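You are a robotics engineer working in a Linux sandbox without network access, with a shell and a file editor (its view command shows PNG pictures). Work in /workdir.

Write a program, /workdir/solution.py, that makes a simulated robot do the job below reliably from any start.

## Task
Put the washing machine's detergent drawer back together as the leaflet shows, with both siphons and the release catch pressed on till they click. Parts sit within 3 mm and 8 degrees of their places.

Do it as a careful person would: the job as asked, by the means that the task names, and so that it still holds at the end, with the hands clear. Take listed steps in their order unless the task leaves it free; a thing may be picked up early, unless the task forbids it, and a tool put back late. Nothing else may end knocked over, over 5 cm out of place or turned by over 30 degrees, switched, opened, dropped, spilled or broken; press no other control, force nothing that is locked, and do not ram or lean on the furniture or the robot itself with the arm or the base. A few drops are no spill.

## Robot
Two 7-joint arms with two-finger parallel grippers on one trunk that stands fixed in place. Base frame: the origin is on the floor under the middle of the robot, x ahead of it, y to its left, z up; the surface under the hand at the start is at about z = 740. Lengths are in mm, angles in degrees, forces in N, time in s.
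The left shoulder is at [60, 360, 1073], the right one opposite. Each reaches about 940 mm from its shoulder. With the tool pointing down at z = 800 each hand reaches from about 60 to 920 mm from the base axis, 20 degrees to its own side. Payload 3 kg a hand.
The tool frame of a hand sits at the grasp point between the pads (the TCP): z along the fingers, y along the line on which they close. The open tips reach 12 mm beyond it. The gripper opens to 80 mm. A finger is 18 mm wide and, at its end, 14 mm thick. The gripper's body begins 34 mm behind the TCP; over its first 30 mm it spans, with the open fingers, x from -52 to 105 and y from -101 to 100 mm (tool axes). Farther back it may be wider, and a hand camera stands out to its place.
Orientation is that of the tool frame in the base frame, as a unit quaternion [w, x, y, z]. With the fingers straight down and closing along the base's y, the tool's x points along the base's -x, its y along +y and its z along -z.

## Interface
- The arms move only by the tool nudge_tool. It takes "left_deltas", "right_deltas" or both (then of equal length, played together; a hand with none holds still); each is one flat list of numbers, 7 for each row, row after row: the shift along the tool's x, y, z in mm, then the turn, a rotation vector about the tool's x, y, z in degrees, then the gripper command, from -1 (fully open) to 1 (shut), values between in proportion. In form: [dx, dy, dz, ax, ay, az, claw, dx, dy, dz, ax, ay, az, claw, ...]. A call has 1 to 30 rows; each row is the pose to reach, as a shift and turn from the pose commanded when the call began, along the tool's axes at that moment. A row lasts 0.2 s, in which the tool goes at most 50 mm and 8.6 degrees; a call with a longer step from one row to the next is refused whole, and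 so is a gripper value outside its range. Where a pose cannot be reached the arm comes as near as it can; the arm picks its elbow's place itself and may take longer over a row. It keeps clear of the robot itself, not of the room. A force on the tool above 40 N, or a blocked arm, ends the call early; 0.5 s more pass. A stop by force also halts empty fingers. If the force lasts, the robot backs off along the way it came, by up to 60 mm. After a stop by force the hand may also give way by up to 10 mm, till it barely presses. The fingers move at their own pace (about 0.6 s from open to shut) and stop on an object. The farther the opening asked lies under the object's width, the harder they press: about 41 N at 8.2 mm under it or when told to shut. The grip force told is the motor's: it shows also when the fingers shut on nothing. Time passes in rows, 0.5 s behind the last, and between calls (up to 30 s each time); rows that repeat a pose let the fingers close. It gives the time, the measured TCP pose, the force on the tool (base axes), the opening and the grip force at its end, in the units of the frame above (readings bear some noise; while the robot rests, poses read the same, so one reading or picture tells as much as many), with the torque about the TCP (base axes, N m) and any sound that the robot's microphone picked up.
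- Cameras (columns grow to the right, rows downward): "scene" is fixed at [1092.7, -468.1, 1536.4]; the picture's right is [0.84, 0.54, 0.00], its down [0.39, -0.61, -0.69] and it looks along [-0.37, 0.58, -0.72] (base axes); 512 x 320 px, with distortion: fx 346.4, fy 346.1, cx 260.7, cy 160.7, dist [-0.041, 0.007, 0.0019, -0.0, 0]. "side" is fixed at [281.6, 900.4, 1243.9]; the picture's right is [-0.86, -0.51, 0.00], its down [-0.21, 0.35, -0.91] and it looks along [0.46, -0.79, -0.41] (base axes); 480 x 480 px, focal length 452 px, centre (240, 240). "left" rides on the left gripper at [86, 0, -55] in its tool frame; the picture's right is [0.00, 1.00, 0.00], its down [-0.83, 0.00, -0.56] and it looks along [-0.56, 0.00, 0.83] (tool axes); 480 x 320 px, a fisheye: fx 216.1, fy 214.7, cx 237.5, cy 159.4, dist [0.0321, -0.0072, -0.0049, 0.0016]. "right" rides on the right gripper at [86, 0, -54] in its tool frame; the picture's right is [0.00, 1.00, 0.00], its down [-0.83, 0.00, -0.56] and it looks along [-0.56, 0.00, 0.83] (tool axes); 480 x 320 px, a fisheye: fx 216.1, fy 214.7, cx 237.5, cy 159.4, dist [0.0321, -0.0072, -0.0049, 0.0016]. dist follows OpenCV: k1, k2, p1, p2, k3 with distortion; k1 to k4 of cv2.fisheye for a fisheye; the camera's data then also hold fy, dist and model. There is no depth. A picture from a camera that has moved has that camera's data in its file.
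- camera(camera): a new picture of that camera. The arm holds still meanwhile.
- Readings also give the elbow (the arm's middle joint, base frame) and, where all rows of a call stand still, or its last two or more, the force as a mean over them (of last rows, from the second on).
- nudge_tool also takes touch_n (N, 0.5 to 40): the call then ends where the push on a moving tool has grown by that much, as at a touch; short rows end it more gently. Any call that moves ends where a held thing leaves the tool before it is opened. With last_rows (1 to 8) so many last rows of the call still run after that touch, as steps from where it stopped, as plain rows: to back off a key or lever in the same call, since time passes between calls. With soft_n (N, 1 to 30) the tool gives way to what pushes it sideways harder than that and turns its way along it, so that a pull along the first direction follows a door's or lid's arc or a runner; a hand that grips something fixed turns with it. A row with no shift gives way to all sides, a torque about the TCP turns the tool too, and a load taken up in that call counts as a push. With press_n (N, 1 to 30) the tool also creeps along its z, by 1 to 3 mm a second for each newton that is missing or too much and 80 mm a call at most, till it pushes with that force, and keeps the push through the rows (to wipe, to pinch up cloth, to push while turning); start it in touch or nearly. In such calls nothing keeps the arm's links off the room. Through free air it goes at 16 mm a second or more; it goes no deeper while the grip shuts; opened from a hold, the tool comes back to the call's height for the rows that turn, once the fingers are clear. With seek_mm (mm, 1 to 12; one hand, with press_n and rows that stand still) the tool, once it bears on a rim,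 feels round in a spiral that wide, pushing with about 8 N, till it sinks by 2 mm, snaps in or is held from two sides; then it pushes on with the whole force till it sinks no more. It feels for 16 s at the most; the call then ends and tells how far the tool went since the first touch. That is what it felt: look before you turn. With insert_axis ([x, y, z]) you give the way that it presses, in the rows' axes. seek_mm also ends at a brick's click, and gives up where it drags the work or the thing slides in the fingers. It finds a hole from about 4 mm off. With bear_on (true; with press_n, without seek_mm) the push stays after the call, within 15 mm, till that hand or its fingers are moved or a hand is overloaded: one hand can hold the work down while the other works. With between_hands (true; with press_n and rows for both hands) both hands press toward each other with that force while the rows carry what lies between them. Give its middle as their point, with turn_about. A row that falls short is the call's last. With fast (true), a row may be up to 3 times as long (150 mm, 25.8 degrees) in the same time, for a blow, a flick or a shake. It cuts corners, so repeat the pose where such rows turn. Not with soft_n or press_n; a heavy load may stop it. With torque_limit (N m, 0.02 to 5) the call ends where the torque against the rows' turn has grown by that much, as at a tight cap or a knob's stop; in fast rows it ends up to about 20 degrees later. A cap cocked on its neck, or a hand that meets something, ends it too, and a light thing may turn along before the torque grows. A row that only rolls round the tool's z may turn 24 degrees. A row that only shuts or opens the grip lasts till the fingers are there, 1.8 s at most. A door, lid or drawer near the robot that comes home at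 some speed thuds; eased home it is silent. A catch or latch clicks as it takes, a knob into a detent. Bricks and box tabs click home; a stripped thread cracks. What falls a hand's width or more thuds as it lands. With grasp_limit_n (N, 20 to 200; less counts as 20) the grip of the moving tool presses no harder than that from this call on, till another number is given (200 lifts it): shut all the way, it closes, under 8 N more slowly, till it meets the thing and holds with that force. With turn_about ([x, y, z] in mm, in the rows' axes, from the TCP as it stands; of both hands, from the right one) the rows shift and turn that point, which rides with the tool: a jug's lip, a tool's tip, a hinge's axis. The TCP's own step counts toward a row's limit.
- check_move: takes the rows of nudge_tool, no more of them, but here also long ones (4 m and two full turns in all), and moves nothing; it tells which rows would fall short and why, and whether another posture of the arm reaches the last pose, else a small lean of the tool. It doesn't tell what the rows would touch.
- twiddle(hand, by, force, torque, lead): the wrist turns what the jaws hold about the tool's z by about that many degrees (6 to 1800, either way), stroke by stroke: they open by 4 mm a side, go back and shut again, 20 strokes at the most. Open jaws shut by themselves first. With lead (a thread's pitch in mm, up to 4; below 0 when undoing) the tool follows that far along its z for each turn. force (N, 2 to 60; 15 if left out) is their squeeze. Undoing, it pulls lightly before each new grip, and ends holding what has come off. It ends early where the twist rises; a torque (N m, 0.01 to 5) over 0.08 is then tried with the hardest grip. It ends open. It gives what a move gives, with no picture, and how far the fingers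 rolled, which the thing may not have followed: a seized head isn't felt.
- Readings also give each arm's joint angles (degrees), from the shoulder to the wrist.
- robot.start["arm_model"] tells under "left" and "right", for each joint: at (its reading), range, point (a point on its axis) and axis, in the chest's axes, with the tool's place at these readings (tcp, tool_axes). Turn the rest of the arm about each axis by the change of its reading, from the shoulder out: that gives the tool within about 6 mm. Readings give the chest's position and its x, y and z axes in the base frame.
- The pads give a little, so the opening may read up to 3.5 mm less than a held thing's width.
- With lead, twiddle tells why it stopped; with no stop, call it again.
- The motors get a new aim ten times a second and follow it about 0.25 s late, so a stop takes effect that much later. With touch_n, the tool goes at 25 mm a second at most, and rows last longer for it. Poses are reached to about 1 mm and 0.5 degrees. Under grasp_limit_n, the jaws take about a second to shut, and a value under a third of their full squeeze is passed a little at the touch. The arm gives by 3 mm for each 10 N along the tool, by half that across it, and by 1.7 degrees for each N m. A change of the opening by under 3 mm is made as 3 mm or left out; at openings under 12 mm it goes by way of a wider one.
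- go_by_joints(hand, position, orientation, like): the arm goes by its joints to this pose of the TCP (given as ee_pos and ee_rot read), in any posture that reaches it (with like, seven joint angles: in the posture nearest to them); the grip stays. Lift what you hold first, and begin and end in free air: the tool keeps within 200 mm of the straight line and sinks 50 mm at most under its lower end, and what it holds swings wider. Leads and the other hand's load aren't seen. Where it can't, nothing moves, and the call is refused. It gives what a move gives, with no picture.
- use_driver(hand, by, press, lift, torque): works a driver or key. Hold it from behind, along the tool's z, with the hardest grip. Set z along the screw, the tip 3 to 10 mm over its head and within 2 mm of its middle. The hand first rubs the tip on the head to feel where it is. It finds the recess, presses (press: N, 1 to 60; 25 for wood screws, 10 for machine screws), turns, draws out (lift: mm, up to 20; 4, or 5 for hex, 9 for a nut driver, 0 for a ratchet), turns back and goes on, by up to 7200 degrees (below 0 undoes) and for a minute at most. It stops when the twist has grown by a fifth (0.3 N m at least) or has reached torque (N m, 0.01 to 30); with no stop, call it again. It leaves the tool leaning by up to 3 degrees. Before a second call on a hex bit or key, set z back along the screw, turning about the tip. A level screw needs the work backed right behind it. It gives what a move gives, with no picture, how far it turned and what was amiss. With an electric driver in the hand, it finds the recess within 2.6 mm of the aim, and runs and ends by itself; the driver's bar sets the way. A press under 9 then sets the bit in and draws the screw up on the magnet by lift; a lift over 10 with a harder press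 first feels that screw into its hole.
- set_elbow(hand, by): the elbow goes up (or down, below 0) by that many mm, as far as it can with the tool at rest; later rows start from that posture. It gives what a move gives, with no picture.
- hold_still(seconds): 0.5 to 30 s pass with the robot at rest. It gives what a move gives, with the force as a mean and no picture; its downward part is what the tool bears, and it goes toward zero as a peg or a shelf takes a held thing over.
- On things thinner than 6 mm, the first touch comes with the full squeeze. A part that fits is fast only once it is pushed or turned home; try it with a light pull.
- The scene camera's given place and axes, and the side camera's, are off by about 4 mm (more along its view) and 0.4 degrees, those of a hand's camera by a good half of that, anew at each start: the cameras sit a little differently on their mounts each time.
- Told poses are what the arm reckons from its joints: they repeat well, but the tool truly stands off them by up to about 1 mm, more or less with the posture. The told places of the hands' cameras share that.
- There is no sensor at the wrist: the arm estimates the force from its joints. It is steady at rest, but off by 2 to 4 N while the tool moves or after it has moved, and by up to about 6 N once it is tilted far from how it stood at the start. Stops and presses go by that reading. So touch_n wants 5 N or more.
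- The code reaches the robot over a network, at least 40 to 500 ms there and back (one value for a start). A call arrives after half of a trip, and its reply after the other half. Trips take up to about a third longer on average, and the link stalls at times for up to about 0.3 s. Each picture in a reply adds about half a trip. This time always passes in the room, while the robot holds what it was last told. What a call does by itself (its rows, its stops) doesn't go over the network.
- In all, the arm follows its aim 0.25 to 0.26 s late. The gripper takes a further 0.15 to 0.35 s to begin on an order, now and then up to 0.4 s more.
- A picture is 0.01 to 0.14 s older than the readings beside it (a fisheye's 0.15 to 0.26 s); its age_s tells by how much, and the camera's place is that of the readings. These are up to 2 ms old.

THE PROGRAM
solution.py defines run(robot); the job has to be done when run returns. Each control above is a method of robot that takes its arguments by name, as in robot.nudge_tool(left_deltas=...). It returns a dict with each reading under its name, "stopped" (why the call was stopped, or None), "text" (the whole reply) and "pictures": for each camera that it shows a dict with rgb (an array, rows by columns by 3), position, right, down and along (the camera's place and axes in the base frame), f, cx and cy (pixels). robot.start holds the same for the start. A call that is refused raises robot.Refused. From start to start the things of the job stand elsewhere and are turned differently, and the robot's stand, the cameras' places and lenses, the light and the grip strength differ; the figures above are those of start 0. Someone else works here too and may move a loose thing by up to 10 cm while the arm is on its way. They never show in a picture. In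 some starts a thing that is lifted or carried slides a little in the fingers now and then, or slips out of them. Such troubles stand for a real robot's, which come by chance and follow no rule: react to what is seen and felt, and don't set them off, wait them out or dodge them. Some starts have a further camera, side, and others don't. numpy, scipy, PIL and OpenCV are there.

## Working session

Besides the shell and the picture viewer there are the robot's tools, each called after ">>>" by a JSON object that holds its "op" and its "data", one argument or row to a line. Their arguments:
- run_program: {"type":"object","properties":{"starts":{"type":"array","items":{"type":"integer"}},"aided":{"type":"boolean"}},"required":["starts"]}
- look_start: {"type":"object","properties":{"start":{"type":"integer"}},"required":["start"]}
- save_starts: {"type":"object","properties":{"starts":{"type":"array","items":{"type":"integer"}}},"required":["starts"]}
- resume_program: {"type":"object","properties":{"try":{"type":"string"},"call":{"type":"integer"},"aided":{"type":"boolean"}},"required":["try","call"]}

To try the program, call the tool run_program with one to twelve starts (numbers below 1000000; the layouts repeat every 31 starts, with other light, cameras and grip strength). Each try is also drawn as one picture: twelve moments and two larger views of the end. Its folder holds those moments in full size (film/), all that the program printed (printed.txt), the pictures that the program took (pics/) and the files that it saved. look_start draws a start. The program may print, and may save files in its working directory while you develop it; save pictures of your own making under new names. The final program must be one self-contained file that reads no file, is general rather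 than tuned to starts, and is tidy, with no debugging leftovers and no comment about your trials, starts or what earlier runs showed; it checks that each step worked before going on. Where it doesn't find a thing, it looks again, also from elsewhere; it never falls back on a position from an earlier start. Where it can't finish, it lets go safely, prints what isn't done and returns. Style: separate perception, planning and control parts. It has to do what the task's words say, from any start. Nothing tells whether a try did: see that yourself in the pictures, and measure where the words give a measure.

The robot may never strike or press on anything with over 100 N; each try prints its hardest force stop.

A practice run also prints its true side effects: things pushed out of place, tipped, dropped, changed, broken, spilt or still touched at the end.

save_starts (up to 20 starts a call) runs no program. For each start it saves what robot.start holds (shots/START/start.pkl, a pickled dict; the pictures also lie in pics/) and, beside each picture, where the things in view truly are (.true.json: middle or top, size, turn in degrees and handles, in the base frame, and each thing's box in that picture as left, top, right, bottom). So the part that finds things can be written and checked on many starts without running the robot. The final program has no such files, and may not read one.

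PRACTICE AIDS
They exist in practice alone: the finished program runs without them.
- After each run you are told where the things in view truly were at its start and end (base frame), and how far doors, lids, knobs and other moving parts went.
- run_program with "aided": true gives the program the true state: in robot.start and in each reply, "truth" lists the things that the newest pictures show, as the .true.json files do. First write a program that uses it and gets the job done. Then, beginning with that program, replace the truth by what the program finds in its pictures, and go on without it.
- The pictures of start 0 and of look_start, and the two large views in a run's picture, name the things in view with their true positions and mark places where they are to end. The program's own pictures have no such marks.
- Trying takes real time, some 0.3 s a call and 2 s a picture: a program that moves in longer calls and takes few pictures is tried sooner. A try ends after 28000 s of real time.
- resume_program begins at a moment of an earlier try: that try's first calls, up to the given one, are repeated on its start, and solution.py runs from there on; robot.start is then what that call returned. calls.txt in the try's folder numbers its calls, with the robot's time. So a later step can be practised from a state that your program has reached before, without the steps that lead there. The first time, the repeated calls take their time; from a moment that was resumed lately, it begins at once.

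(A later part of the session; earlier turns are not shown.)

```bash
cd /workdir && cat src/20_perception.py
```

```text
# ======================================================================================
# Perception
# ======================================================================================

class Unknown:
    """A pose that is being estimated: base @ twist(delta) @ tail, where delta has the spread sigma."""

    def __init__(self, base, sigma, tail=np.eye(4), shape=None):
        self.base, self.sigma, self.tail, self.shape = base, np.array(sigma, float), tail, shape
        self.delta = np.zeros(6)
        self.support = self.count = 0
        self.spread = self.sigma

    @property
    def quality(self):
        """The part of the shape's visible edges that the last fit found in the pictures."""
        return self.support / (self.count + 5)

    @property
    def pivot(self):
        return self.base @ twist(self.delta)

    @property
    def pose(self):
        return self.pivot @ self.tail


def told_pose(picture):
    axes = Rotation.from_matrix(np.column_stack([picture[k] for k in ("right", "down", "along")]))
    return frame(axes.as_matrix(), picture["position"])


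class Camera:
    """A hand's camera: its told and its estimated place on the tool, and how the table's colour looks to it."""

    def __init__(self, told):
        self.told = told
        self.mount = Unknown(np.eye(4), (3, 3, 3, 0.3, 0.3, 0.3), told)
        self.table_tints = []

    def calibrate(self, views):
        """Finds the camera's place from the open fingers, which alone stay sharp in the mean of its views."""
        mean = np.mean([view.rgb for view in views], 0).astype(np.uint8)
        blend, starts = View({**views[0].picture, "rgb": mean}, Camera(self.told), []), []
        for offset in itertools.product(range(-4, 5, 2), range(-4, 5, 2), range(-8, 9, 4)):
            starts.append(Unknown(blend.own.base, self.mount.sigma, shape=OPEN_FINGERS))
            starts[-1].delta[:3] = self.told[:3, :3] @ offset
            fit(starts[-1:], [blend], spans=(5, 3, 2, 1.5))
        fingers = max(starts, key=lambda start: start.quality)
        LAST.append((fingers.quality, fingers.delta.round(2)))
        if fingers.quality > 0.45:
            self.mount = Unknown(inverse(twist(fingers.delta)), (0.1, 0.1, 0.1, 0.12, 0.2, 0.2), self.told)


@dataclass(frozen=True)
class Shade:
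    """The tint of a pale thing in a paler channel with that heading: darker than what lies before and behind it."""
    heading: float


class View:
    """A picture of a hand's fisheye camera."""
    FIELD = np.radians(61)
    ARM_ERROR = (1, 1, 1, 0.1, 0.1, 0.1)
    # By how many pixels blur and shading may make a thing's whole contour seem wider or narrower.
    HALO = 0.6
    # Log ratios of red to green and of blue to green, less those of the table.
    # Glare and shade make the two blues, and wood, yellow and orange, run into one another.
    TINTS = {"table": {(0, 0)}, "pale": {(-0.21, 0.24)}, "green": {(-0.72, -0.28)}, "purple": {(0.18, 0.72)},
             "sky": {(-0.48, 0.39), (-0.53, 0.56)}, "blue": {(-0.53, 0.56), (-0.85, 0.72)},
             "wood": {(0.06, -0.24), (0.13, -0.5), (-0.08, -0.38)},
             "warm": {(0.13, -0.5), (-0.08, -0.38), (0.38, -0.32), (0.02, -0.9), (0.33, -0.8)}}

    def __init__(self, picture, camera, limbs):
        self.own = Unknown(told_pose(picture) @ inverse(camera.told), self.ARM_ERROR)
        self.picture, self.camera, self.limbs, self.rgb = picture, camera, limbs, picture["rgb"]
        self.focal = np.array([picture["f"], picture["fy"]])
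        self.centre = np.array([picture["cx"], picture["cy"]])
        self.lens = np.r_[np.array(picture["dist"])[::-1], 1]
        smooth = cv2.GaussianBlur(self.rgb.astype(np.float32) / 255, (0, 0), 0.6)
        self.lab = cv2.cvtColor(smooth, cv2.COLOR_RGB2Lab)
        logs = np.log(smooth + 0.03)
        self.tints = logs[..., ::2] - logs[..., 1:2]
        self._shares = None
        self._note_table_tint()

    def _note_table_tint(self):
        points = level_grid((700, 0, TABLE), (250, 450), 20).reshape(-1, 3)
        tints = sample(self.tints, self.project(points[None])[0])[0][self.sees(points)]
        brown = tints[tints[:, 0] - tints[:, 1] > 0.25]
        if len(brown) > 100:
            self.camera.table_tints.append(np.median(brown, 0))

    def share(self, tint):
        """For each pixel, how likely it is to show that tint rather than another."""
        if self._shares is None:
            tints = self.tints - np.median(self.camera.table_tints or [(0.22, -0.3)], 0).astype(np.float32)
            shades = list(set.union(*self.TINTS.values()))
            merits = np.array([-((tints - np.float32(shade)) ** 2).sum(2) / 0.025 for shade in shades])
            weights = np.exp(merits - merits.max(0))
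            shares = dict(zip(shades, 255 * weights / weights.sum(0)))
            self._shares = {name: sum(shares[shade] for shade in own).astype(np.uint8)
                            for name, own in self.TINTS.items()}
        if tint not in self._shares:
            self._shares[tint] = self._darker(turn(Z, tint.heading)[:3, 0])
        return self._shares[tint]

    def _darker(self, axis):
        """For each pixel, how likely it is to be pale, and darker than the pale ones on a level line along the axis."""
        bent = (np.indices(self.rgb.shape[1::-1]).T - self.centre) / self.focal
        radius = np.linalg.norm(bent, axis=2, keepdims=True) + 1e-9
        angle = radius / np.polyval(self.lens, radius ** 2)
        rays = np.concatenate([bent / radius * np.sin(angle), np.cos(angle)], 2) @ self.pose[:3, :3].T
        points = self.eye + rays * (TABLE + 20 - self.eye[2]) / np.minimum(rays[..., 2:], -0.1)
        pale, light = self._shares["pale"], np.log(self.lab[..., 0] + 5)
        line = [sample(light * (pale > 128), self.project(points + step * axis)[0]) for step in range(-90, 91, 15)]
        return (pale * np.clip((np.percentile(line, 75, axis=0) - light - 0.15) / 0.2, 0, 1)).astype(np.uint8)

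    @property
    def eye(self):
        return self.pose[:3, 3]

    @property
    def pose(self):
        return self.own.pose @ self.camera.mount.pose

    def project(self, points):
        """The pixels of points, and whether they lie in the picture."""
        local = apply(inverse(self.pose), points)
        radius = np.hypot(local[..., 0], local[..., 1]) + 1e-9
        angle = np.arctan2(radius, local[..., 2])
        bent = angle * np.polyval(self.lens, angle ** 2)
        pixels = self.centre + self.focal * local[..., :2] * (bent / radius)[..., None]
        inside = (pixels > 3) & (pixels < np.array(self.rgb.shape[1::-1]) - 4)
        return pixels, (angle < self.FIELD) & inside.all(-1)

    def sees(self, points, others=(), margin=1.5):
        """Which points are in the picture and hidden neither by the robot nor by the other solids."""
        seen = self.project(points)[1]
        seen[seen] = unhidden(points[seen], self.eye, (*self.limbs, *others), margin)
        return seen

    def find_edges(self, points, tangent, across, span):
        """How many pixels across each model edge the picture's edge lies, and how clear it is."""
        scale = np.linalg.norm(points - self.eye, axis=1, keepdims=True) / self.focal[0]
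        pixel, normal, side = self.project(np.stack([points, points + across * scale, points + tangent * scale]))[0]
        steps = np.arange(-span - 1, span + 1.01, 0.5)
        lines = pixel[:, None] + steps[:, None] * (normal - pixel)[:, None]
        profile = sum(sample(self.lab, lines + k * (side - pixel)[:, None]) for k in (-1, 0, 1)) / 3
        slope = np.linalg.norm(profile[:, 2:] - profile[:, :-2], axis=2)
        left, peak, right = slope[:, :-2], slope[:, 1:-1], slope[:, 2:]
        merit = np.sqrt(peak) * np.exp(-(steps[2:-2] / span) ** 2) * ((peak > left) & (peak >= right))
        rows, best = np.arange(len(points)), merit.argmax(1)
        left, peak, right = left[rows, best], peak[rows, best], right[rows, best]
        offset = steps[2:-2][best] + 0.25 * np.clip((right - left) / (2 * peak - left - right + 1e-6), -1, 1)
        faint = (profile[..., 0].mean(1) / 14).clip(1.3, 3)
        return offset, (merit.max(1) > 0) * peak ** 2 / (peak ** 2 + faint ** 2), scale


def sample(image, pixels):
    return cv2.remap(image, pixels.astype(np.float32), None, cv2.INTER_LINEAR, borderMode=cv2.BORDER_REPLICATE)


def level_grid(centre, half, cell):
    """A level grid of points around centre; x grows with the column and y with the row."""
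    columns, rows = (np.arange(-n, n + 1) * cell for n in np.round(np.broadcast_to(half, 2) / cell).astype(int))
    return np.stack([*np.meshgrid(columns, rows), np.zeros((len(rows), len(columns)))], -1) + centre


def edge_terms(body, view, others, span):
    """The offsets of a body's visible edges in a view, their clarity, their derivatives by the body's pose
    and by the view's, and which of them are contours."""
    pose = body.pose
    points, tangent, across, contour, index = body.shape.outline(apply(inverse(pose), view.eye))
    points, tangent, across = apply(pose, points), tangent @ pose[:3, :3].T, across @ pose[:3, :3].T
    seen = view.sees(points, others)
    if not seen.any():
        return None
    points, tangent, across = points[seen], tangent[seen], across[seen]
    offset, clarity, scale = view.find_edges(points, tangent, across, span)
    clarity *= np.where(contour[seen] | (body.shape.edges[index[seen], 12] == 0), 1, 0.15)

    def derivative(about):
        moment = np.radians(np.cross(points - about[:3, 3], across))
        return np.c_[across @ about[:3, :3], moment @ about[:3, :3]] / scale
    return offset, clarity, derivative(body.pivot), -derivative(view.own.pivot), contour[seen]


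def fit(bodies, views, others=(), spans=(5, 4, 3, 2, 1.5, 1.5), cameras=()):
    """Moves the bodies, and the given unknowns of the views' cameras, till the models' edges meet the pictures'."""
    unknowns = [*bodies, *cameras]
    slot = {id(u): slice(6 * k, 6 * k + 6) for k, u in enumerate(unknowns)}
    prior = np.concatenate([u.sigma for u in unknowns]) ** -2
    for span in spans:
        matrix, pull = np.diag(prior), -prior * np.concatenate([u.delta for u in unknowns])
        for body in bodies:
            body.support = body.count = 0
            around = [*others, *((b.shape, b.pose) for b in bodies if b is not body)]
            for view in views:
                terms = edge_terms(body, view, around, span)
                if terms is None:
                    continue
                offset, clarity, by_body, by_camera, contour = terms
                jacobian = np.zeros((len(offset), len(prior)))
                for unknown, block in ((body, by_body), (view.own, by_camera), (view.camera.mount, by_camera)):
                    if id(unknown) in slot:
                        jacobian[:, slot[id(unknown)]] = block
                rest = offset
                for _ in range(2):
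                    weights = clarity / (1 + (rest / (0.5 * span)) ** 2) ** 2
                    halo = weights * contour / (weights @ contour + View.HALO ** -2)
                    rest = offset - contour * (halo @ offset).clip(-View.HALO, View.HALO)
                weighted = jacobian.T * weights
                weighted -= np.outer(weighted @ contour, halo)
                matrix += weighted @ jacobian
                pull += weighted @ offset
                body.support += clarity @ np.exp(-rest ** 2)
                body.count += len(offset)
        covariance = np.linalg.inv(matrix)
        step = covariance @ pull
        for unknown in unknowns:
            unknown.delta = unknown.delta + step[slot[id(unknown)]]
            unknown.spread = np.sqrt(np.diag(covariance)[slot[id(unknown)]])
```

```bash
cd /workdir && cat src/25_search.py src/27_scene.py
```

```text
class Patch:
    """A level piece of the room as one view shows it: how far each cell speaks for a tint or against it.

    others are (shape, pose, tint) of known things. Cells on those of a like tint or of none say nothing,
    and cells on the rest say nothing against it. Bluish things look pale where they blur into the table."""
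    NEUTRAL = 0.4

    def __init__(self, view, tint, centre, half, cell, others):
        self.eye, self.centre, self.cell = view.eye, np.asarray(centre, float), cell
        grid = level_grid(centre, half, cell)
        self.size = grid.shape[:2]
        coarse = cv2.resize(grid, None, fx=1 / 3, fy=1 / 3, interpolation=cv2.INTER_AREA)
        distance, height = np.linalg.norm(self.eye - coarse, axis=2), self.eye[2] - self.centre[2]
        seen = view.sees(coarse.reshape(-1, 3), margin=4).reshape(distance.shape) & (height > 0.27 * distance)
        if isinstance(tint, Shade):
            seen, others = seen & view.sees(coarse.reshape(-1, 3), others, 0).reshape(distance.shape), []
        weight = seen * (height / 250 * (250 / distance) ** 3).clip(0, 1.5)
        self.weight = cv2.resize(weight.astype(np.float32), self.size[::-1])
        self.value = sample(view.share(tint), view.project(grid)[0]) / np.float32(255) - self.NEUTRAL
        for shape, pose, other in others:
            if np.linalg.norm(apply(pose, shape.middle) - centre) < shape.radius + np.max(half) * 1.5 + 100:
                covered = cv2.dilate(self.silhouette(shape, pose, self.size), np.ones((3, 3), np.uint8)) > 0
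                alike = other is None or not View.TINTS[tint].isdisjoint(View.TINTS[other])
                alike |= tint == "pale" and other in ("sky", "blue", "purple")
                self.weight[covered & ((self.value < 0) | alike)] = 0

    def silhouette(self, shape, pose, size):
        mask = np.zeros(size, np.uint8)
        for hull in shape.hulls:
            rays = apply(pose, hull) - self.eye
            points = self.eye + rays * (self.centre[2] - self.eye[2]) / np.minimum(rays[:, 2:], -5)
            cells = (points - self.centre)[:, :2] / self.cell + (np.array(size[::-1]) - 1) / 2
            cv2.fillConvexPoly(mask, cv2.convexHull(np.round(cells.clip(-3000, 3000) * 8).astype(np.int32)), 1, shift=3)
        return mask


@dataclass
class Guess:
    """A pose of a thing, with the evidence of its tint, how much more of that tint its silhouette shows than the
    margin around it, the part of its edges that the pictures show, and the part that has its tint on the inside."""
    pose: np.ndarray
    evidence: float
    contrast: float = 0.0
    edges: float = 0.0
    skin: float = 0.0

    @property
    def merit(self):
        return self.evidence * (self.edges * self.skin + 0.02) ** 2

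    @property
    def sound(self):
        return self.contrast > 0.25 and self.edges > 0.31 and self.skin > 0.2


def patches_around(thing, poses, reach, views, others, grain=1.0):
    """What the views show within reach of a thing, with the cells' size and how many of them the thing may cover."""
    shape, corners = thing.shape, np.vstack([apply(pose, thing.shape.corners) for pose in poses])
    cell = grain * max(1.2, shape.radius / 35)
    half = int((shape.radius + np.ptp(corners[:, 2])) / cell)
    middle, extent = apply(poses[0], shape.middle), (half + np.ceil(reach / cell)) * cell
    patches = [Patch(view, thing.tint, middle, extent, cell, others)
               for view in views if view.project(corners)[1].any()]
    return patches, cell, 2 * half + 1


def slide(thing, poses, reach, views, others, rises=(0,), grain=1.0):
    """For each of some poses with about the same middle, the best guess within reach and at one of the rises."""
    patches, cell, size = patches_around(thing, poses, reach, views, others, grain)
    sights = [patch.eye - patch.centre for patch in patches]
    parallaxes = [[np.round(sight[1::-1] / (sight[2] - rise) * rise / cell).astype(int) for sight in sights]
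                  for rise in rises]
    guesses = []
    for pose in poses:
        masks = [patch.silhouette(thing.shape, pose, (size, size)).astype(np.float32) for patch in patches]
        maps = [cv2.matchTemplate(patch.value * patch.weight, mask, cv2.TM_CCORR)
                for patch, mask in zip(patches, masks)]
        evidence = np.array([sum((np.roll(*pair, (0, 1)) for pair in zip(maps, row)), np.zeros((1, 1)))
                             for row in parallaxes])
        level, *cells = np.unravel_index(evidence.argmax(), evidence.shape)
        row, column = (np.array(cells) - evidence.shape[1] // 2) * cell
        guesses.append(Guess(shift(column, row, rises[level]) @ pose, evidence.max() * cell ** 2))
    return guesses


def appraise(thing, pose, views, others):
    """How well the views' tints agree with a thing at pose."""
    patches, cell, _ = patches_around(thing, [pose], 8, views, others)
    sums = np.zeros((2, 2))
    for patch in patches:
        outside = cv2.distanceTransform(1 - patch.silhouette(thing.shape, pose, patch.size), cv2.DIST_L2, 3)
        for k, cells in enumerate((outside == 0, (outside > 2) & (outside < 7))):
            sums[k] += patch.weight[cells] @ (patch.value[cells] + Patch.NEUTRAL), patch.weight[cells].sum()
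    inner, outer = sums[:, 0] / (sums[:, 1] + 5)
    return Guess(pose, (sums[0, 0] - Patch.NEUTRAL * sums[0, 1]) * cell ** 2, inner - outer)


def poll(tint, low, high, height, views, others, cell):
    """A level grid between the corners low and high, and how far the views agree that each point shows the tint."""
    centre, half = (*np.add(low, high) / 2, height), np.abs(np.subtract(high, low)) / 2 + cell
    patches = [Patch(view, tint, centre, half, cell, others) for view in views]
    votes = sum(patch.value * patch.weight for patch in patches) / (sum(patch.weight for patch in patches) + 0.1)
    return level_grid(centre, half, cell), votes


def table_top(views):
    """The near right and the far left corner of the table."""
    grid, votes = poll("table", (280, -950), (1100, 950), TABLE, views, [], 10)
    xs, ys = grid[0, :, 0], grid[:, 0, 1]
    off_x = xs[np.percentile(votes[np.abs(ys) < 400], 70, axis=0) < 0.1]
    off_y = ys[np.percentile(votes[:, (xs > 440) & (xs < 900)], 65, axis=1) < 0.1]
    return (np.array([off_x[off_x < 500].max(initial=xs[0]), off_y[off_y < -400].max(initial=ys[0])]),
            np.array([xs[-1], off_y[off_y > 400].min(initial=ys[-1])]))


def blobs(thing, low, high, heights, views, others):
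    """A few places between the corners low and high, at those heights, where the views agree on the thing's tint."""
    cell, places = 6, []
    grids, votes = zip(*(poll(thing.tint, low, high, TABLE + height, views, others, cell) for height in heights))
    grids = np.array(grids)
    blur = 0.25 * thing.shape.radius / cell
    votes = np.array([cv2.GaussianBlur(np.maximum(level, -0.1), (0, 0), blur) for level in votes])
    while len(places) < 3 and votes.max() > 0.02:
        places.append(grids[np.unravel_index(votes.argmax(), votes.shape)])
        votes[np.linalg.norm((grids - places[-1])[..., :2], axis=3) < thing.shape.radius + 15] = -1
    return places


def best_views(views, place, count=3):
    """The views that show the surroundings of a place best."""
    points = place + 25 * circle(8)
    return sorted(views, key=lambda view: np.linalg.norm(view.eye - place) / (view.sees(points).mean() + 0.01))[:count]


def spun(pose, shape, angle, axis=Z):
    """The pose turned about an axis through the shape's middle."""
    middle = apply(pose, shape.middle)
    return shift(middle) @ turn(axis, angle) @ shift(-middle) @ pose


def on_level(shape, pose, play=5.0, tilt=0.2):
    """The unknown pose of a thing that rests about at pose."""
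    pivot = shift(apply(pose, shape.middle))
    return Unknown(pivot, (play, play, max(0.8, 2 * tilt), tilt, tilt, play), inverse(pivot) @ pose, shape)


def upright(pose):
    """The nearest pose that stands level on the table."""
    return shift(*pose[:2, 3], TABLE) @ turn(Z, heading(pose[:3, 0]))


def least_quality(shape):
    """The part of a shape's edges that a view has to confirm; the shell's parallel walls fit some also elsewhere."""
    return 0.41 if shape is SHELL else 0.28


def climb(body, views, others, steps):
    """The body, or a clearly better fit a few small steps away; edges that run side by side make for false fits."""
    steps, best = np.array(steps, float), body
    for _ in range(5):
        rivals = [Unknown(best.pivot @ twist(step), np.maximum(1.5 * steps, body.sigma), body.tail, body.shape)
                  for step in (*np.diag(steps), *np.diag(-steps)) if step.any()]
        for rival in rivals:
            fit([rival], views, others, spans=(3, 2, 1.5, 1.5))
        rival = max(rivals, key=lambda rival: rival.quality)
        if rival.quality < best.quality + 0.012:
            break
        best = rival
    LAST.append(("climb", body.quality, best.quality))
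    return best if best.quality > body.quality + 0.03 + 0.7 / np.sqrt(body.count + 5) else body


def skin(thing, pose, views, others):
    """The part of a thing's visible edges that has its tint on the inside."""
    shares = []
    for view in views:
        points, _, across, contour, _ = thing.shape.outline(apply(inverse(pose), view.eye))
        points = apply(pose, points - 1.5 * across * contour[:, None])
        shares += list(sample(view.share(thing.tint), view.project(points[None])[0])[0][view.sees(points, others)])
    return np.mean(shares or 0) / 255


def polish(thing, pose, views, others, play=5.0, tilt=0.2):
    """The guess that comes of fitting the thing's edges, beginning at pose."""
    body = on_level(thing.shape, pose, play, tilt)
    fit([body], views, others, spans=(6, 5, 4, 3, 2, 1.5, 1.5))
    guess = appraise(thing, body.pose, views, others)
    guess.edges, guess.skin = body.quality, skin(thing, body.pose, views, others)
    return guess


def bore_side(pose, view, others):
    """Above zero where the view shows a siphon's bore at its bottom, below zero where at its top.

    An end has the bore if it gets lighter outward, on nearly all sides, at the bore's radius rather than at its rim."""
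    side = 1 if apply(inverse(pose), view.eye)[2] < 0 else -1
    end = (0, 0, SIPHON.size[2] * (side < 0))
    offset = view.eye - apply(pose, end)
    facing = -side * unit(offset) @ pose[:3, 2]
    if facing < 0.5 or view.sees(apply(pose, end + 7 * circle(16)), others).mean() < 0.9:
        return 0.0
    centres = level_grid(end, 1.5, 0.75).reshape(-1, 1, 3)
    rings = np.array([sample(view.lab, view.project(apply(pose, centres + radius * circle(16)))[0])[..., 0]
                      for radius in (3.5, 6, 7.5)])
    inner, outer = np.diff(rings, axis=0) / (rings[1:] + 5)
    step = np.percentile(inner - 0.6 * np.maximum(outer, 0), 30, axis=1).max()
    LAST.append(("bore", side, facing, np.linalg.norm(offset), step))
    return side * np.clip(step / 0.06 - 1, -1, 1) * min(1, facing * 250 / np.linalg.norm(offset)) ** 3


def refine(thing, pose, reach, views, others):
    """The best guess for a thing that lies within reach of pose and is turned by a few degrees at most."""
    guesses = slide(thing, [spun(pose, thing.shape, angle) for angle in range(-9, 10, 3)], reach, views, others)
    return polish(thing, max(guesses, key=lambda guess: guess.evidence).pose, views, others)


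def search(thing, place, views, others):
    """The best guess for a thing that rests near place, in any of its ways."""
    shape, guesses = thing.shape, []
    for k, rest in enumerate(thing.rests):
        pose = shift(*place[:2], TABLE + (0 if thing.stands or k else SLOT_FLOOR)) @ rest
        span = 360 / thing.fold if abs(rest[2, 2]) > 0.999 else 360
        poses = [spun(pose, shape, angle) for angle in np.arange(0, span, 12)]
        found = slide(thing, poses, 0.6 * shape.radius + 8, views, others)
        best = int(np.argmax([guess.evidence for guess in found]))
        guesses += [found[best], found[best - len(found) // 2]] if span == 360 else [found[best]]
    most = max(guess.evidence for guess in guesses)
    poses = [guess.pose for guess in guesses if guess.evidence >= most - 0.3 * abs(most)]
    guesses = [refine(thing, pose, 0.1 * shape.radius + 3, views, others) for pose in poses]
    return max(guesses, key=lambda guess: guess.merit)


def search_askew(thing, place, views, others):
    """Guesses for a thing near place that may lie in any way, on or against other things."""
    shape, downs = thing.shape, sphere(100)
    tilts = [tipping(down) @ shift(-shape.middle) for down in downs[heading(downs.T) % 360 < 360 / thing.fold]]
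    poses = [shift(*place[:2], TABLE + 26) @ turn(Z, angle) @ tilt for tilt in tilts for angle in range(0, 360, 15)]
    found = slide(thing, poses, shape.radius + 10, views, others, rises=range(-20, 33, 4), grain=2)
    starts, guesses = [], []
    for guess in sorted(found, key=lambda guess: -guess.evidence):
        twins = guess.pose @ np.array(thing.twins)
        if len(starts) < 14 and not any(apart(twin, start)[1] < 28 for start in starts for twin in twins):
            starts.append(guess.pose)
    for pose in starts:
        for angle in (9, 5):
            poses = [pose, *(spun(pose, shape, angle, axis) for axis in sphere(16))]
            found = slide(thing, poses, 8, views, others, rises=(0, -2, 2, -4, 4))
            pose = max(found, key=lambda guess: guess.evidence).pose
        guesses.append(polish(thing, pose, views, others, tilt=3))
    return guesses


def plausibility(thing, pose, solids, usual=True):
    """A factor that is low where a thing would stick in the table or other solids, or lie askew without support."""
    gap = thing.shape.blocks(pose @ np.array(thing.twins)).gaps(as_blocks(solids), 10).min(1).max()
    depth = max(0, -gap, TABLE - apply(pose, thing.shape.corners)[:, 2].min())
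    return (1 if usual else 0.77 if gap < 5 else 0.5) / (1 + (depth / 4) ** 2)


def alike(thing, pose, distance, angle):
    """Whether a thing is within that distance and angle of a pose."""
    middle = shift(thing.shape.middle)
    return bool(np.all(np.less(apart(pose @ middle, thing.pose @ middle), (distance, angle))))


class Scene:
    """What is known about the things on the table; a thing's pose is None while it is lost."""

    def __init__(self):
        self.shell, self.parts, self.block, self.leaflet = catalogue()
        # The order of the search: distinct tints before faint ones, and large things before small ones.
        others = sorted([*self.parts, self.block], key=lambda t: (t.tint in ("pale", "wood"), -t.shape.radius))
        self.things = [self.shell, *others]
        self.seated = {}
        self.low, self.high = np.array([420.0, -750.0]), np.array([1100.0, 750.0])

    @property
    def due(self):
        """The part whose turn it is."""
        return next((part for part in self.parts if part not in self.seated), None)

    def load(self, thing):
        """The thing and what goes along with it."""
        return [thing, *(self.seated if thing is self.shell else ())]

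    @staticmethod
    def rests_on(thing, other):
        """Whether a thing's middle is over or within the other."""
        offset = apply(inverse(other.pose), thing.middle) - other.shape.middle
        return np.all(np.abs(offset[:2]) < other.shape.size[:2] / 2)

    def solids(self, *without):
        """The shape, pose and tint of each known thing."""
        solids = [(t.shape, t.pose, t.tint) for t in self.things if t.pose is not None and t not in without]
        if self.leaflet.pose is not None:
            solids += [(LEAFLET_BOARD, self.leaflet.pose @ LEAFLET_LEAN, None), (LEAFLET_FOOT, self.leaflet.pose, None)]
        return solids

    def backdrop(self, *without):
        """The solids, the coloured discs in the shell and the floor around the table."""
        (x, right), left = self.low + 10, self.high[1] - 10
        floor = Shape([(x - 150, x, right, left, -1, 0), (x - 150, 1200, right - 150, right, -1, 0),
                       (x - 150, 1200, left, left + 150, -1, 0)])
        others = [*self.solids(*without), (floor, shift(0, 0, TABLE), None)]
        if self.shell.pose is not None and self.shell not in without:
            others += [(DISC, self.shell.pose @ part.seat, part.tint) for part in self.parts if part.shape is SIPHON]
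        return others

    def put(self, thing, pose):
        """Notes a thing's pose; the shell takes its seated parts along."""
        thing.pose = pose
        if thing is self.shell:
            for part, seat in self.seated.items():
                part.pose = None if pose is None else pose @ seat

    def chart(self, views):
        """Finds the table's edges, the leaflet and all the things, and how the cameras sit on their mounts."""
        cameras = list(dict.fromkeys(view.camera for view in views))
        for camera in cameras:
            camera.calibrate([view for view in views if view.camera is camera])
        self.low, self.high = table_top(views)
        guesses = [guess for y in (-260, 0, 260) for guess in
                   slide(self.leaflet, [shift(970, y, TABLE) @ turn(Z, a) for a in range(-21, 22, 3)], 130, views, [])]
        face = on_level(LEAFLET_FACE, max(guesses, key=lambda guess: guess.evidence).pose @ LEAFLET_LEAN, play=15)
        fit([face], views, spans=(14, 12, 10, 8, 6, 4, 3, 2))
        self.leaflet.pose = face.pose @ inverse(LEAFLET_LEAN)
        for things in (self.things[:2], self.things[2:]):
            for thing in things:
                self.locate(thing, views)
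            known = [thing for thing in self.things if thing.pose is not None]
            bodies = [on_level(thing.shape, thing.pose) for thing in known]
            fit([face, *bodies], views, spans=(5, 4, 3, 2, 1.5),
                cameras=[*(view.own for view in views), *(camera.mount for camera in cameras)])
            self.leaflet.pose = face.pose @ inverse(LEAFLET_LEAN)
            for thing, body in zip(known, bodies):
                thing.pose = body.pose

    def sightings(self, thing, views, centre=None, reach=170, heights=(8, 22, 36, 50)):
        """Where the views may show a thing, around centre or on the whole table."""
        low, high = self.low + 15, self.high - 15
        if centre is not None:
            low, high = np.maximum(low, centre[:2] - reach), np.minimum(high, centre[:2] + reach)
        return blobs(thing, low, high, heights, views, self.backdrop(thing))

    def hints(self, thing):
        """Poses that the other things suggest, since the plates may stand in the block's slots."""
        if thing is self.block:
            plates = [part.pose for part in self.parts if part.shape is PLATE and part.pose is not None]
            return [upright(pose) @ shift(slot[0, 3], 0, 0) for pose in plates for slot in SLOTS]
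        if thing.shape is PLATE and self.block.pose is not None:
            return [self.block.pose @ slot for slot in SLOTS]
        return []

    def locate(self, thing, views, centre=None):
        """Looks for a thing that rests on the table in one of its usual ways. Returns whether it was found."""
        others, solids = self.backdrop(thing), self.solids(thing)
        guesses = [polish(thing, pose, best_views(views, pose[:3, 3]), others) for pose in self.hints(thing)]
        for place in self.sightings(thing, views, centre, heights=[min(thing.shape.middle[2], 30)]):
            if not any(guess.sound and guess.edges > 0.5 for guess in guesses):
                guesses.append(search(thing, place, best_views(views, place), others))
        LAST.extend(guesses)
        guesses = [guess for guess in guesses if guess.sound]
        if guesses:
            self.put(thing, max(guesses, key=lambda guess: guess.merit * plausibility(thing, guess.pose, solids)).pose)
            thing.facing = 0.0
        return bool(guesses)

    def scrutinise(self, part, views, place):
        """Looks for a part that may lie in any way in close views of a place. Returns whether it was found."""
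        others, solids = self.backdrop(part), self.solids(part)
        place, *_ = *self.sightings(part, views, place, 40), place
        usual = search(part, place, views, others)
        guesses = [guess for guess in (usual, *search_askew(part, place, views, others)) if guess.sound]
        merits = [guess.merit * plausibility(part, guess.pose, solids, guess is usual) for guess in guesses]
        LAST.extend([usual, *(guesses[k] for k in np.argsort(merits)[::-1][:3])])
        if guesses:
            part.pose, part.facing = guesses[np.argmax(merits)].pose, 0.0
            if part.shape is SIPHON and abs(part.pose[2, 2]) < 0.95:
                part.pose = part.pose @ turn(Z, heading(-part.pose[2]))
            self._orient(part, views, others)
        return bool(guesses)

    def doubts(self, thing, views):
        """Whether the views have a thing's place in sight, and don't show it there."""
        others, points = self.backdrop(thing), apply(thing.pose, thing.shape.corners)
        views = [view for view in best_views(views, thing.middle) if view.sees(points, others, 0).mean() > 0.4]
        if not views or np.linalg.norm(views[0].eye - thing.middle) > 420:
            return False
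        guess = polish(thing, thing.pose, views, others, play=1.5)
        LAST.append(guess)
        return not guess.sound

    @staticmethod
    def _orient(thing, views, others):
        """Weighs which way round a reversible thing is, and reverses its pose if need be."""
        if thing.reversal is not None:
            thing.facing = min(thing.facing + sum(bore_side(thing.pose, view, others) for view in views), 1.5)
            if thing.facing < 0:
                thing.pose, thing.facing = thing.pose @ thing.reversal, -thing.facing

    def track(self, thing, view):
        """Renews a thing's pose from a close view. Returns whether that shows it about where it was."""
        others = self.backdrop(thing)
        guess = polish(thing, thing.pose, [view], others, play=1.5)
        moved = refine(thing, thing.pose, 20, [view], others)
        LAST.extend([guess, moved])
        if moved.sound and moved.edges > guess.edges + 0.12:
            guess = moved
        if guess.edges < least_quality(thing.shape) or guess.skin < 0.13:
            return False
        self.put(thing, guess.pose)
        self._orient(thing, [view], others)
        return True

    def gauge(self, hold, tool, views, with_shell=False):
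        """Measures how a thing sits in the hand and, if asked, where the shell is; the hand's own view comes first.

        Returns whether they show clearly."""
        thing = hold.thing
        others = self.solids(thing, *([self.shell] if with_shell else []))
        bodies = [on_level(SHELL, upright(self.shell.pose))] if with_shell else []
        cameras = [view.own for view in views[1:]]
        if with_shell:
            fit(bodies, views, [*others, (thing.shape, tool @ hold.grasp)], spans=(8, 6, 4))
            fit(bodies, views, [*others, (thing.shape, tool @ hold.grasp)], spans=(4, 3, 2), cameras=cameras)
        around = [*others, *((body.shape, body.pose) for body in bodies)]
        # The cover may swivel on its round cup, and the catch may roll on its narrow rim.
        axis, most = (hold.grasp[:3, 2], 9) if thing.shape is COVER else (np.cross(Y, hold.grasp[:3, 2]), 18)

        def attempt(side, drop, swing, swivel=0, sigma=(4, 0.3, 4, 2, 4.5, 2), spans=(6, 5, 4, 3, 2, 1.5)):
            down = unit(0.01 * Z - tool[2, :3] * (1, 0, 1))
            slid = shift(side * np.cross(Y, down) + drop * down) @ turn(Y, swing)
            turned = shift(10 * Z) @ turn(axis, swivel) @ shift(-10 * Z)
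            body = Unknown(tool, sigma, slid @ turned @ hold.grasp, thing.shape)
            fit([body], views, around, spans)
            return body.quality * (0.4 + 0.6 * skin(thing, body.pose, views, around)), body
        merit, held = attempt(0, 0, 0, 0, (1, 0.3, 1, 0.5, 1.5, 0.5), (3.5, 3, 2, 1.5))
        starts = [(0, 0)] if merit > 0.42 else [(0, 0), (-5, 0), (5, 0), (0, -12), (0, 12)]
        attempts = [attempt(side, drop, swing) for side, swing in starts for drop in range(-3, 16, 3)]
        if thing.shape in (COVER, CATCH) and merit < 0.5:
            attempts += [attempt(side, drop, 0, swivel, spans=(4, 3, 2, 1.5))
                         for side, drop, swivel in itertools.product((-2, 2), (0, 3, 6), np.linspace(-most, most, 10))]
        best, slid = max(attempts, key=lambda pair: pair[0])
        LAST.append((merit, best, held.count))
        if best > merit + 0.02 + 1 / len(views) / np.sqrt(held.count + 5):
            held = slid
        bodies.insert(0, climb(held, views, around, (2, 0, 2, 1.5, 3, 1.5)) if cameras else held)
        fit(bodies, views, others, spans=(2, 1.5, 1.5, 1.2), cameras=cameras)
        LAST.append([(round(b.quality, 2), b.count, b.delta.round(1), b.spread.round(1)) for b in bodies] + [c.delta.round(1) for c in cameras])
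        if any(body.quality < least_quality(body.shape) for body in bodies):
            return False
        if skin(thing, bodies[0].pose, views, around) < 0.18:
            return False
        thing.pose = bodies[0].pose
        self._orient(thing, views, around)
        hold.grasp = inverse(tool) @ thing.pose
        if with_shell:
            self.put(self.shell, bodies[1].pose)
        return True

    def sits(self, part, seat, views, tolerance):
        """Measures a released part and the shell. Returns whether the part is in its seat,
        or None if the views don't show it clearly near there."""
        shell, others = on_level(SHELL, upright(self.shell.pose)), self.solids(part, self.shell)
        cameras, around = [view.own for view in views[1:]], [*others, (part.shape, self.shell.pose @ seat)]
        fit([shell], views, around, spans=(6, 4, 3, 2), cameras=cameras)
        shell = climb(shell, views, around, (2.5, 2.5, 0, 0, 0, 1.5))
        starts = [on_level(part.shape, raised(shell.pose @ seat, height), 1, 1)
                  for height in np.arange(0, part.entry + 3, 3.5)]
        for start in starts:
            fit([start], views, [*others, (SHELL, shell.pose)], spans=(3, 2, 1.5))
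        body = max(starts, key=lambda start: start.quality + 0.06 * (start is starts[0]))
        # Parts that are pale like the shell, or small, show less clearly.
        quality, contrast = (0.27, -np.inf) if part.tint == "pale" or part.clicks else (0.42, 0.65)
        if body.quality < quality:
            body = climb(body, views, [*others, (SHELL, shell.pose)], (2.5, 2.5, 2.5, 2, 2, 2.5))
        fit([body, shell], views, others, spans=(2, 1.5, 1.5), cameras=cameras)
        LAST.append([round(b.quality, 2) for b in starts])
        LAST.append([(round(b.quality, 2), b.count, b.delta.round(1), b.spread.round(1)) for b in (body, shell)])
        if body.quality < quality or shell.quality < least_quality(SHELL):
            return None
        self.put(self.shell, shell.pose)
        LAST.append(appraise(part, body.pose, views, self.backdrop(part)).contrast)
        if appraise(part, body.pose, views, self.backdrop(part)).contrast < contrast:
            return None
        part.pose = body.pose
        LAST.append(apart(shell.pose @ seat @ shift(part.shape.middle), body.pose @ shift(part.shape.middle)))
        return alike(part, shell.pose @ seat, tolerance, np.degrees(3.5 / part.shape.radius))


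LAST=[]
```

```bash
cd /workdir && cat src/50_rig.py; cat src/60_job.py | head -250
```

```text
# ======================================================================================
# Control
# ======================================================================================

class Rig:
    """The arms, the grippers and the hand cameras."""

    def __init__(self, robot):
        self.robot, self.reading = robot, robot.start
        chest = frame(np.transpose(robot.start["chest axes"]), robot.start["chest position"])
        self.arms = {hand: Arm(robot.start["arm_model"][hand], chest) for hand in HANDS}
        self.cameras = {hand: Camera(inverse(self.tool(hand)) @ told_pose(robot.start["pictures"][hand]))
                        for hand in HANDS}
        self.aims = {hand: self.tool(hand) for hand in HANDS}
        self.asked = {hand: WIDEST for hand in HANDS}
        self.clicked = False

    def tool(self, hand):
        w, x, y, z = self.reading[f"{hand}_ee_rot"]
        return frame(Rotation.from_quat([x, y, z, w]).as_matrix(), self.reading[f"{hand}_ee_pos"])

    def joints(self, hand):
        return np.array(self.reading[f"{hand}_joint angles"])

    def opening(self, hand):
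        return self.reading[f"{hand}_opening"]

    def force(self, hand):
        return np.array(self.reading[f"{hand}_contact_force"])

    def limbs(self, hand):
        """The hand and the links of one arm, as solids."""
        return [(gripper(self.opening(hand)), self.tool(hand)), *self.arms[hand].solids(self.joints(hand))]

    def _listen(self, reply):
        self.clicked |= any(sound in str(reply.get("heard")) for sound in ("snap", "click"))
        return reply

    def _note(self, reply):
        self.reading = self._listen(reply)
        return reply["stopped"]

    def play(self, hand, poses, **options):
        """Aims at the poses one after the other, one a row. Returns why it was stopped, if it was."""
        poses, claw = list(poses), 1 - 2 * self.asked[hand] / WIDEST
        while poses:
            back = inverse(self.aims[hand])
            rows = (untwist(back @ pose) for pose in poses[:30])
            rows = list(itertools.takewhile(lambda row: np.linalg.norm(row[3:]) < 160, rows))
            deltas = [float(value) for row in rows for value in (*row, claw)]
            stop = self._note(self.robot.nudge_tool(**{f"{hand}_deltas": deltas}, **options))
            self.aims[hand], poses = self.tool(hand) if stop else poses[len(rows) - 1], poses[len(rows):]
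            if stop:
                return stop
        return None

    def follow(self, hand, legs, speed, **options):
        """Moves through free air at speed (mm/s), coming to rest at the end of each leg of poses."""
        astray = np.any(np.greater(apart(self.aims[hand], self.tool(hand)), (2.5, 1.2)))
        self.aims[hand] = between(self.aims[hand], self.tool(hand), 1 if astray else 0.4)
        rows = [self.aims[hand]]
        for leg in legs:
            path = [rows[-1], *leg]
            steps = np.array([untwist(inverse(a) @ b) for a, b in zip(path, path[1:])])
            lengths = np.maximum(np.linalg.norm(steps[:, :3], axis=1) / (0.2 * speed),
                                 np.linalg.norm(steps[:, 3:], axis=1) / min(7.5, 0.08 * speed))
            marks = np.r_[0, np.cumsum(lengths + 1e-6)]
            pace = np.r_[0.3, 0.7, np.ones(max(int(marks[-1]) - 1, 0)), 0.7, 0.3] if marks[-1] > 0.5 else np.ones(1)
            places = np.interp(np.cumsum(pace) / pace.sum() * marks[-1], marks, np.arange(len(path)))
            index = np.minimum(places.astype(int), len(steps) - 1)
            rows += [path[i] @ twist(steps[i] * (place - i)) for i, place in zip(index, places)]
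        return self.play(hand, rows[1:], **options)

    def lift(self, hand, height, speed, **options):
        """Raises the aim by height, or lowers it; this also works while the tool bears on something."""
        count = int(np.ceil(abs(height) / (0.2 * speed) + 1e-6))
        return self.play(hand, [raised(self.aims[hand], height * k / count) for k in range(1, count + 1)], **options)

    def settle(self, hand, goal, tip, tolerance=0.25):
        """Corrects the aim till the point tip, in the tool's frame, is where the pose goal has it."""
        for _ in range(6):
            error = untwist(inverse(self.tool(hand) @ shift(tip)) @ goal @ shift(tip))
            if np.linalg.norm((goal[:3, :3] @ error[:3])[:2]) < tolerance and np.linalg.norm(error[3:]) < 2 * tolerance:
                break
            self.play(hand, [self.aims[hand] @ shift(tip) @ twist(0.7 * np.clip(error, -4, 4)) @ shift(-tip)] * 2)

    def seek(self, hand, width):
        """Feels around under a light downward push till the held thing sinks. Returns how far it sank."""
        before = self.tool(hand)
        self.play(hand, [self.aims[hand]] * 3, press_n=8, seek_mm=width, insert_axis=(-Z @ before[:3, :3]).tolist())
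        self.aims[hand] = self.tool(hand)
        return before[2, 3] - self.tool(hand)[2, 3]

    def swing(self, hand, goal, joints):
        """Goes to the goal by the joints, ending in that posture. Returns why it was stopped or refused, if it was."""
        x, y, z, w = Rotation.from_matrix(goal[:3, :3]).as_quat().tolist()
        try:
            stop = self._note(self.robot.go_by_joints(hand=hand, position=goal[:3, 3].tolist(),
                                                      orientation=[w, x, y, z], like=joints.tolist()))
        except self.robot.Refused:
            return "refused"
        self.aims[hand] = self.tool(hand) if stop else goal
        return stop

    def grip(self, hand, opening):
        self.asked[hand] = float(np.clip(opening, 0, WIDEST))
        self.play(hand, [self.aims[hand]] * 3)

    def look(self, hand):
        picture = self._listen(self.robot.camera(camera=hand))["pictures"][hand]
        return View(picture, self.cameras[hand], self.limbs(hand)[:1] + self.limbs(opposite(hand)))


class Job:
    """Finds the things, brings the shell within reach of both hands and fits the parts one after the other."""
    HOVER = 45.0
    ATTEMPTS = 14
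    SURVEY = ((700, 380, 65), (730, 230, 0), (690, 80, -65), (480, 100, 0))

    def __init__(self, robot):
        self.rig, self.scene = Rig(robot), Scene()
        self.planner = Planner(self.rig, self.scene)
        self.hold, self.last_seen, self.trouble, self.reviewed = None, {}, None, False

    # Moving

    def move(self, hand, legs, speed, **options):
        """Follows legs of poses through what should be free air."""
        self.heed(hand, self.rig.follow(hand, legs, speed, **options))

    def heed(self, hand, stop):
        self.check_hold()
        if stop and "out of reach" not in stop:
            self.planner.shunned[hand].append(self.rig.tool(hand))
            raise Setback(f"the {hand} hand was stopped: {stop}")

    def holds(self, hand):
        return self.hold is not None and self.hold.hand == hand

    def reach(self, hand, goal, opening=WIDEST):
        """Takes the first clear route to the goal that the robot accepts; empty fingers go to the opening on the way.

        Returns whether there was such a route."""
        rig, hold = self.rig, self.hold if self.holds(hand) else None
        opening, speed = (opening, 220) if hold is None else (0, 80 if hold.thing is self.scene.shell else 160)
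        if max(apart(rig.tool(hand), goal)) < 2 and opening == rig.asked[hand]:
            return True
        for path, joints in self.planner.routes(hand, goal, opening, hold):
            if max(apart(rig.tool(hand), path[0])) > 2:
                self.move(hand, [path[:1]], speed)
            if opening != rig.asked[hand]:
                rig.grip(hand, opening)
            if joints is None:
                self.move(hand, [path[1:], [goal]], speed)
                return True
            stop = rig.swing(hand, path[-1], joints)
            if stop != "refused":
                self.heed(hand, stop)
                self.move(hand, [[goal]], speed)
                return True
        return False

    def travel(self, hand, goal, opening=WIDEST):
        """Goes to the goal; if there is no way, it tries again with the other hand out of the way."""
        if self.reach(hand, goal, opening):
            return
        if not self.holds(opposite(hand)):
            self.reach(opposite(hand), Planner.PARKING[opposite(hand)])
        if not self.holds(hand) and self.rig.tool(hand)[2, 3] < TABLE + 200:
            self.move(hand, [[self.planner.retreat(hand, self.HOVER)]], 80)
        if not self.reach(hand, goal, opening):
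            self.planner.shunned[hand].append(goal)
            raise Setback(f"there is no clear way for the {hand} hand")

    def park(self, hand):
        self.travel(hand, Planner.PARKING[hand])

    def check_hold(self):
        """Notes where the held thing is now, or that the fingers have lost it."""
        if self.hold:
            hold = self.hold
            self.scene.put(hold.thing, self.rig.tool(hold.hand) @ hold.grasp)
            if self.rig.opening(hold.hand) < hold.width / 2:
                self.hold = None
                self.lose(hold.thing)
                raise Setback(f"the {hold.thing.name} slipped out of the fingers")

    def release(self):
        hold, self.hold = self.hold, None
        self.rig.grip(hold.hand, hold.width + 2 * PLAY - 2)
        self.move(hold.hand, [[self.planner.retreat(hold.hand, self.HOVER)]], 80)

    # Looking

    def both_views(self, hand):
        return [self.rig.look(hand), self.rig.look(opposite(hand))]

    def survey(self):
        """Pictures of the whole table from the hands that are free."""
        views, free = [], [hand for hand in HANDS if not self.holds(hand)]
        for hand in reversed(free):
            self.park(hand)
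        for hand in free:
            side = 1 if hand == "left" else -1
            views.append(self.rig.look(hand))
            for x, y, yaw in self.SURVEY:
                if self.reach(hand, shift(x, side * y, 1010) @ turn(Z, -side * yaw) @ DOWN):
                    views.append(self.rig.look(hand))
            self.park(hand)
        return views

    def peek(self, hand, points, distances, elevations, solids, dislike):
        """Takes the hand's camera to the best viewpoint for the points; dislike adds a cost for each eye."""
        remote = (distances[0] + 50, distances[-1] + 50, distances[-1] + 150), (30, 45, 60, 75), (0, -35, 35)
        for options in ((distances, elevations, (0,)), remote):
            tools, eyes, costs = self.planner.viewpoints(hand, points, *options, solids)
            if any(self.reach(hand, tools[k]) for k in lowest(costs + dislike(eyes), 8)):
                return
        raise Setback(f"the {hand} camera finds no viewpoint")

    def look_around(self, place, radius, distances, elevations, count):
        """Pictures of a place from different sides."""
        hand, views = self.free_hand(place), []
        def sameness(eyes):
            return sum(7 * (unit(eyes - place) @ unit(view.eye - place)).clip(0) ** 6 for view in views)
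        for _ in range(count):
            self.peek(hand, place + radius * circle(6), distances, elevations, self.scene.solids(), sameness)
            views.append(self.rig.look(hand))
        return views

    def free_hand(self, place):
        if self.hold:
            return opposite(self.hold.hand)
        hand = min(HANDS, key=lambda hand: np.linalg.norm(place - self.rig.arms[hand].shoulder))
        self.park(opposite(hand))
        return hand

    def lose(self, thing):
        self.last_seen[thing] = thing.middle
        self.scene.put(thing, None)

    def find(self, thing):
        """Looks for a lost thing: from two sides where it was last, then all over the table, then in the shell."""
        last = self.last_seen.pop(thing, None)
        if last is not None:
            place = np.r_[last[:2], TABLE + 20]
            if self.recognise(thing, self.look_around(place, 60, (280, 340), (56, 70), 2), place):
                return
        if not (self.recognise(thing, self.survey()) or self.rummage(thing)):
            raise Setback(f"the {thing.name} is not to be seen")

    def rummage(self, part):
        """Looks in the shell for a plate of the shell's own tint. Returns whether it was found."""
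        scene, tint = self.scene, part.tint
        if part.shape is not PLATE or tint != scene.shell.tint or scene.shell.pose is None:
            return False
        views = self.look_around(scene.shell.middle, 100, (270, 330), (62, 72), 3)
        part.tint = Shade(heading(scene.shell.pose[:3, 0]))
        try:
            return any(scene.scrutinise(part, self.look_around(place, 14, (180, 220, 270), (45, 58, 70), 3), place)
                       for place in scene.sightings(part, views, scene.shell.middle, 130, (14, 26)))
        finally:
            part.tint = tint

    def recognise(self, thing, views, centre=None):
        """Finds a thing in the views, or by a closer look at what they show. Returns whether it was found."""
        scene = self.scene
        for other in scene.things:
            loose = other not in (*scene.seated, self.hold and self.hold.thing) and other.pose is not None
            if loose and scene.doubts(other, views) and not scene.locate(other, views, other.middle):
                self.lose(other)
        if thing not in scene.parts and scene.locate(thing, views, centre):
            return True
        distances = thing.shape.radius + np.array([145, 185, 235])
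        places = scene.sightings(thing, views, centre)
        places += [apply(pose, thing.shape.middle) for pose in scene.hints(thing)]
        examine = scene.scrutinise if thing in scene.parts else scene.locate
        return any(examine(thing, self.look_around(place, 12, distances, (42, 56, 70), 3), place)
                   for place in places[:3 if centre is not None else None])

    def confirm(self, thing, view):
        """Makes sure that a thing lies as believed, give or take a little."""
        before = thing.pose
        if not self.scene.track(thing, view):
            self.lose(thing)
            raise Setback(f"the {thing.name} is not where it was")
        if not alike(thing, before, 8, 12):
            raise Setback(f"the {thing.name} lies otherwise than it seemed")

    def inspect(self, part):
        """Looks closely at a part till it is clear which way round it lies."""
        hand, eyes_before = self.free_hand(part.middle), []
        while part.facing < 0.7 and len(eyes_before) < 3:
            axis, points = part.pose[:3, 2], part.middle + part.shape.radius * circle(4) / 2
            self.peek(hand, points, (170, 210, 270), (30, 42, 56, 70), self.scene.solids(part),
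                      lambda eyes: -5 * np.abs(unit(eyes - part.middle) @ axis)
                      + sum(4 * np.exp(-np.linalg.norm(eyes - eye, axis=1) / 100) for eye in eyes_before))
            view = self.rig.look(hand)
            eyes_before.append(view.eye)
            if not self.scene.track(part, view):
                self.lose(part)
                raise Setback(f"the {part.name} is not where it was")

    # Handling

    def pick(self, thing):
        rig = self.rig
        choice = self.planner.choose_grasp(thing)
        if choice is None:
            blocker = self.planner.blocker(thing)
            if blocker is None:
                self.lose(thing)
                raise Setback(f"no hand can take the {thing.name}")
            return self.pick(blocker)
        hold, thing.pose, skew = choice
        hand, tool, rig.clicked = hold.hand, inverse(hold.grasp) @ skew, False
        self.park(opposite(hand))
        self.travel(hand, raised(thing.pose @ tool, self.HOVER), self.planner.opening(hold, thing.pose @ tool, skew))
        for last_time in (False, True):
            self.confirm(thing, rig.look(hand))
            self.move(hand, [[raised(thing.pose @ tool, self.HOVER - 10)]], 60)
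            if rig.follow(hand, [[thing.pose @ tool]], 25, touch_n=12):
                self.miss(hand, thing)
            before = thing.pose
            if last_time or (self.scene.track(thing, rig.look(hand)) and alike(thing, before, 4, 8)):
                break
            self.move(hand, [[raised(rig.aims[hand], self.HOVER)]], 60)
            if not alike(thing, before, 30, 30):
                raise Setback(f"the {thing.name} lies otherwise than it seemed")
        rig.settle(hand, thing.pose @ tool, np.zeros(3), 0.7)
        if not self.take(hold, skew):
            self.miss(hand, thing)

    def miss(self, hand, thing):
        """Gives up a grasp that has failed, so that the thing is looked at anew and taken in another way."""
        self.planner.shunned[hand].append(self.rig.tool(hand))
        self.lose(thing)
        self.rig.lift(hand, 20, 40)
        raise Setback(f"the fingers missed the {thing.name}")

    def take(self, hold, skew=np.eye(4)):
        """Shuts the fingers on a thing. Returns whether they hold it; if not, they open again.

        A thing that skewed fingers have not turned is held well enough to be put aside."""
        rig, before = self.rig, self.rig.asked[hold.hand]
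        rig.grip(hold.hand, 0)
        opening = rig.opening(hold.hand)
        if hold.width + 1.5 < opening < span(hold.width, skew) + 1:
            skew, hold.width, hold.chances = np.eye(4), opening + 1, 0
        elif not max(hold.width - 3.8, hold.width / 2) < opening < hold.width + 2.5:
            rig.grip(hold.hand, before)
            return False
        between_pads = inverse(hold.grasp)[:3, 3]
        hold.grasp = frame(skew[:3, :3]) @ inverse(rig.tool(hold.hand)) @ hold.thing.pose
        hold.grasp[1, 3] -= apply(hold.grasp, between_pads)[1]
        self.hold = hold
        return True

    def hand_over(self, pose, taker):
        rig, giver, part = self.rig, self.hold, taker.thing
        tool, back = inverse(taker.grasp), shift(0, 0, -70)
        giver.chances -= 1
        self.park(taker.hand)
```

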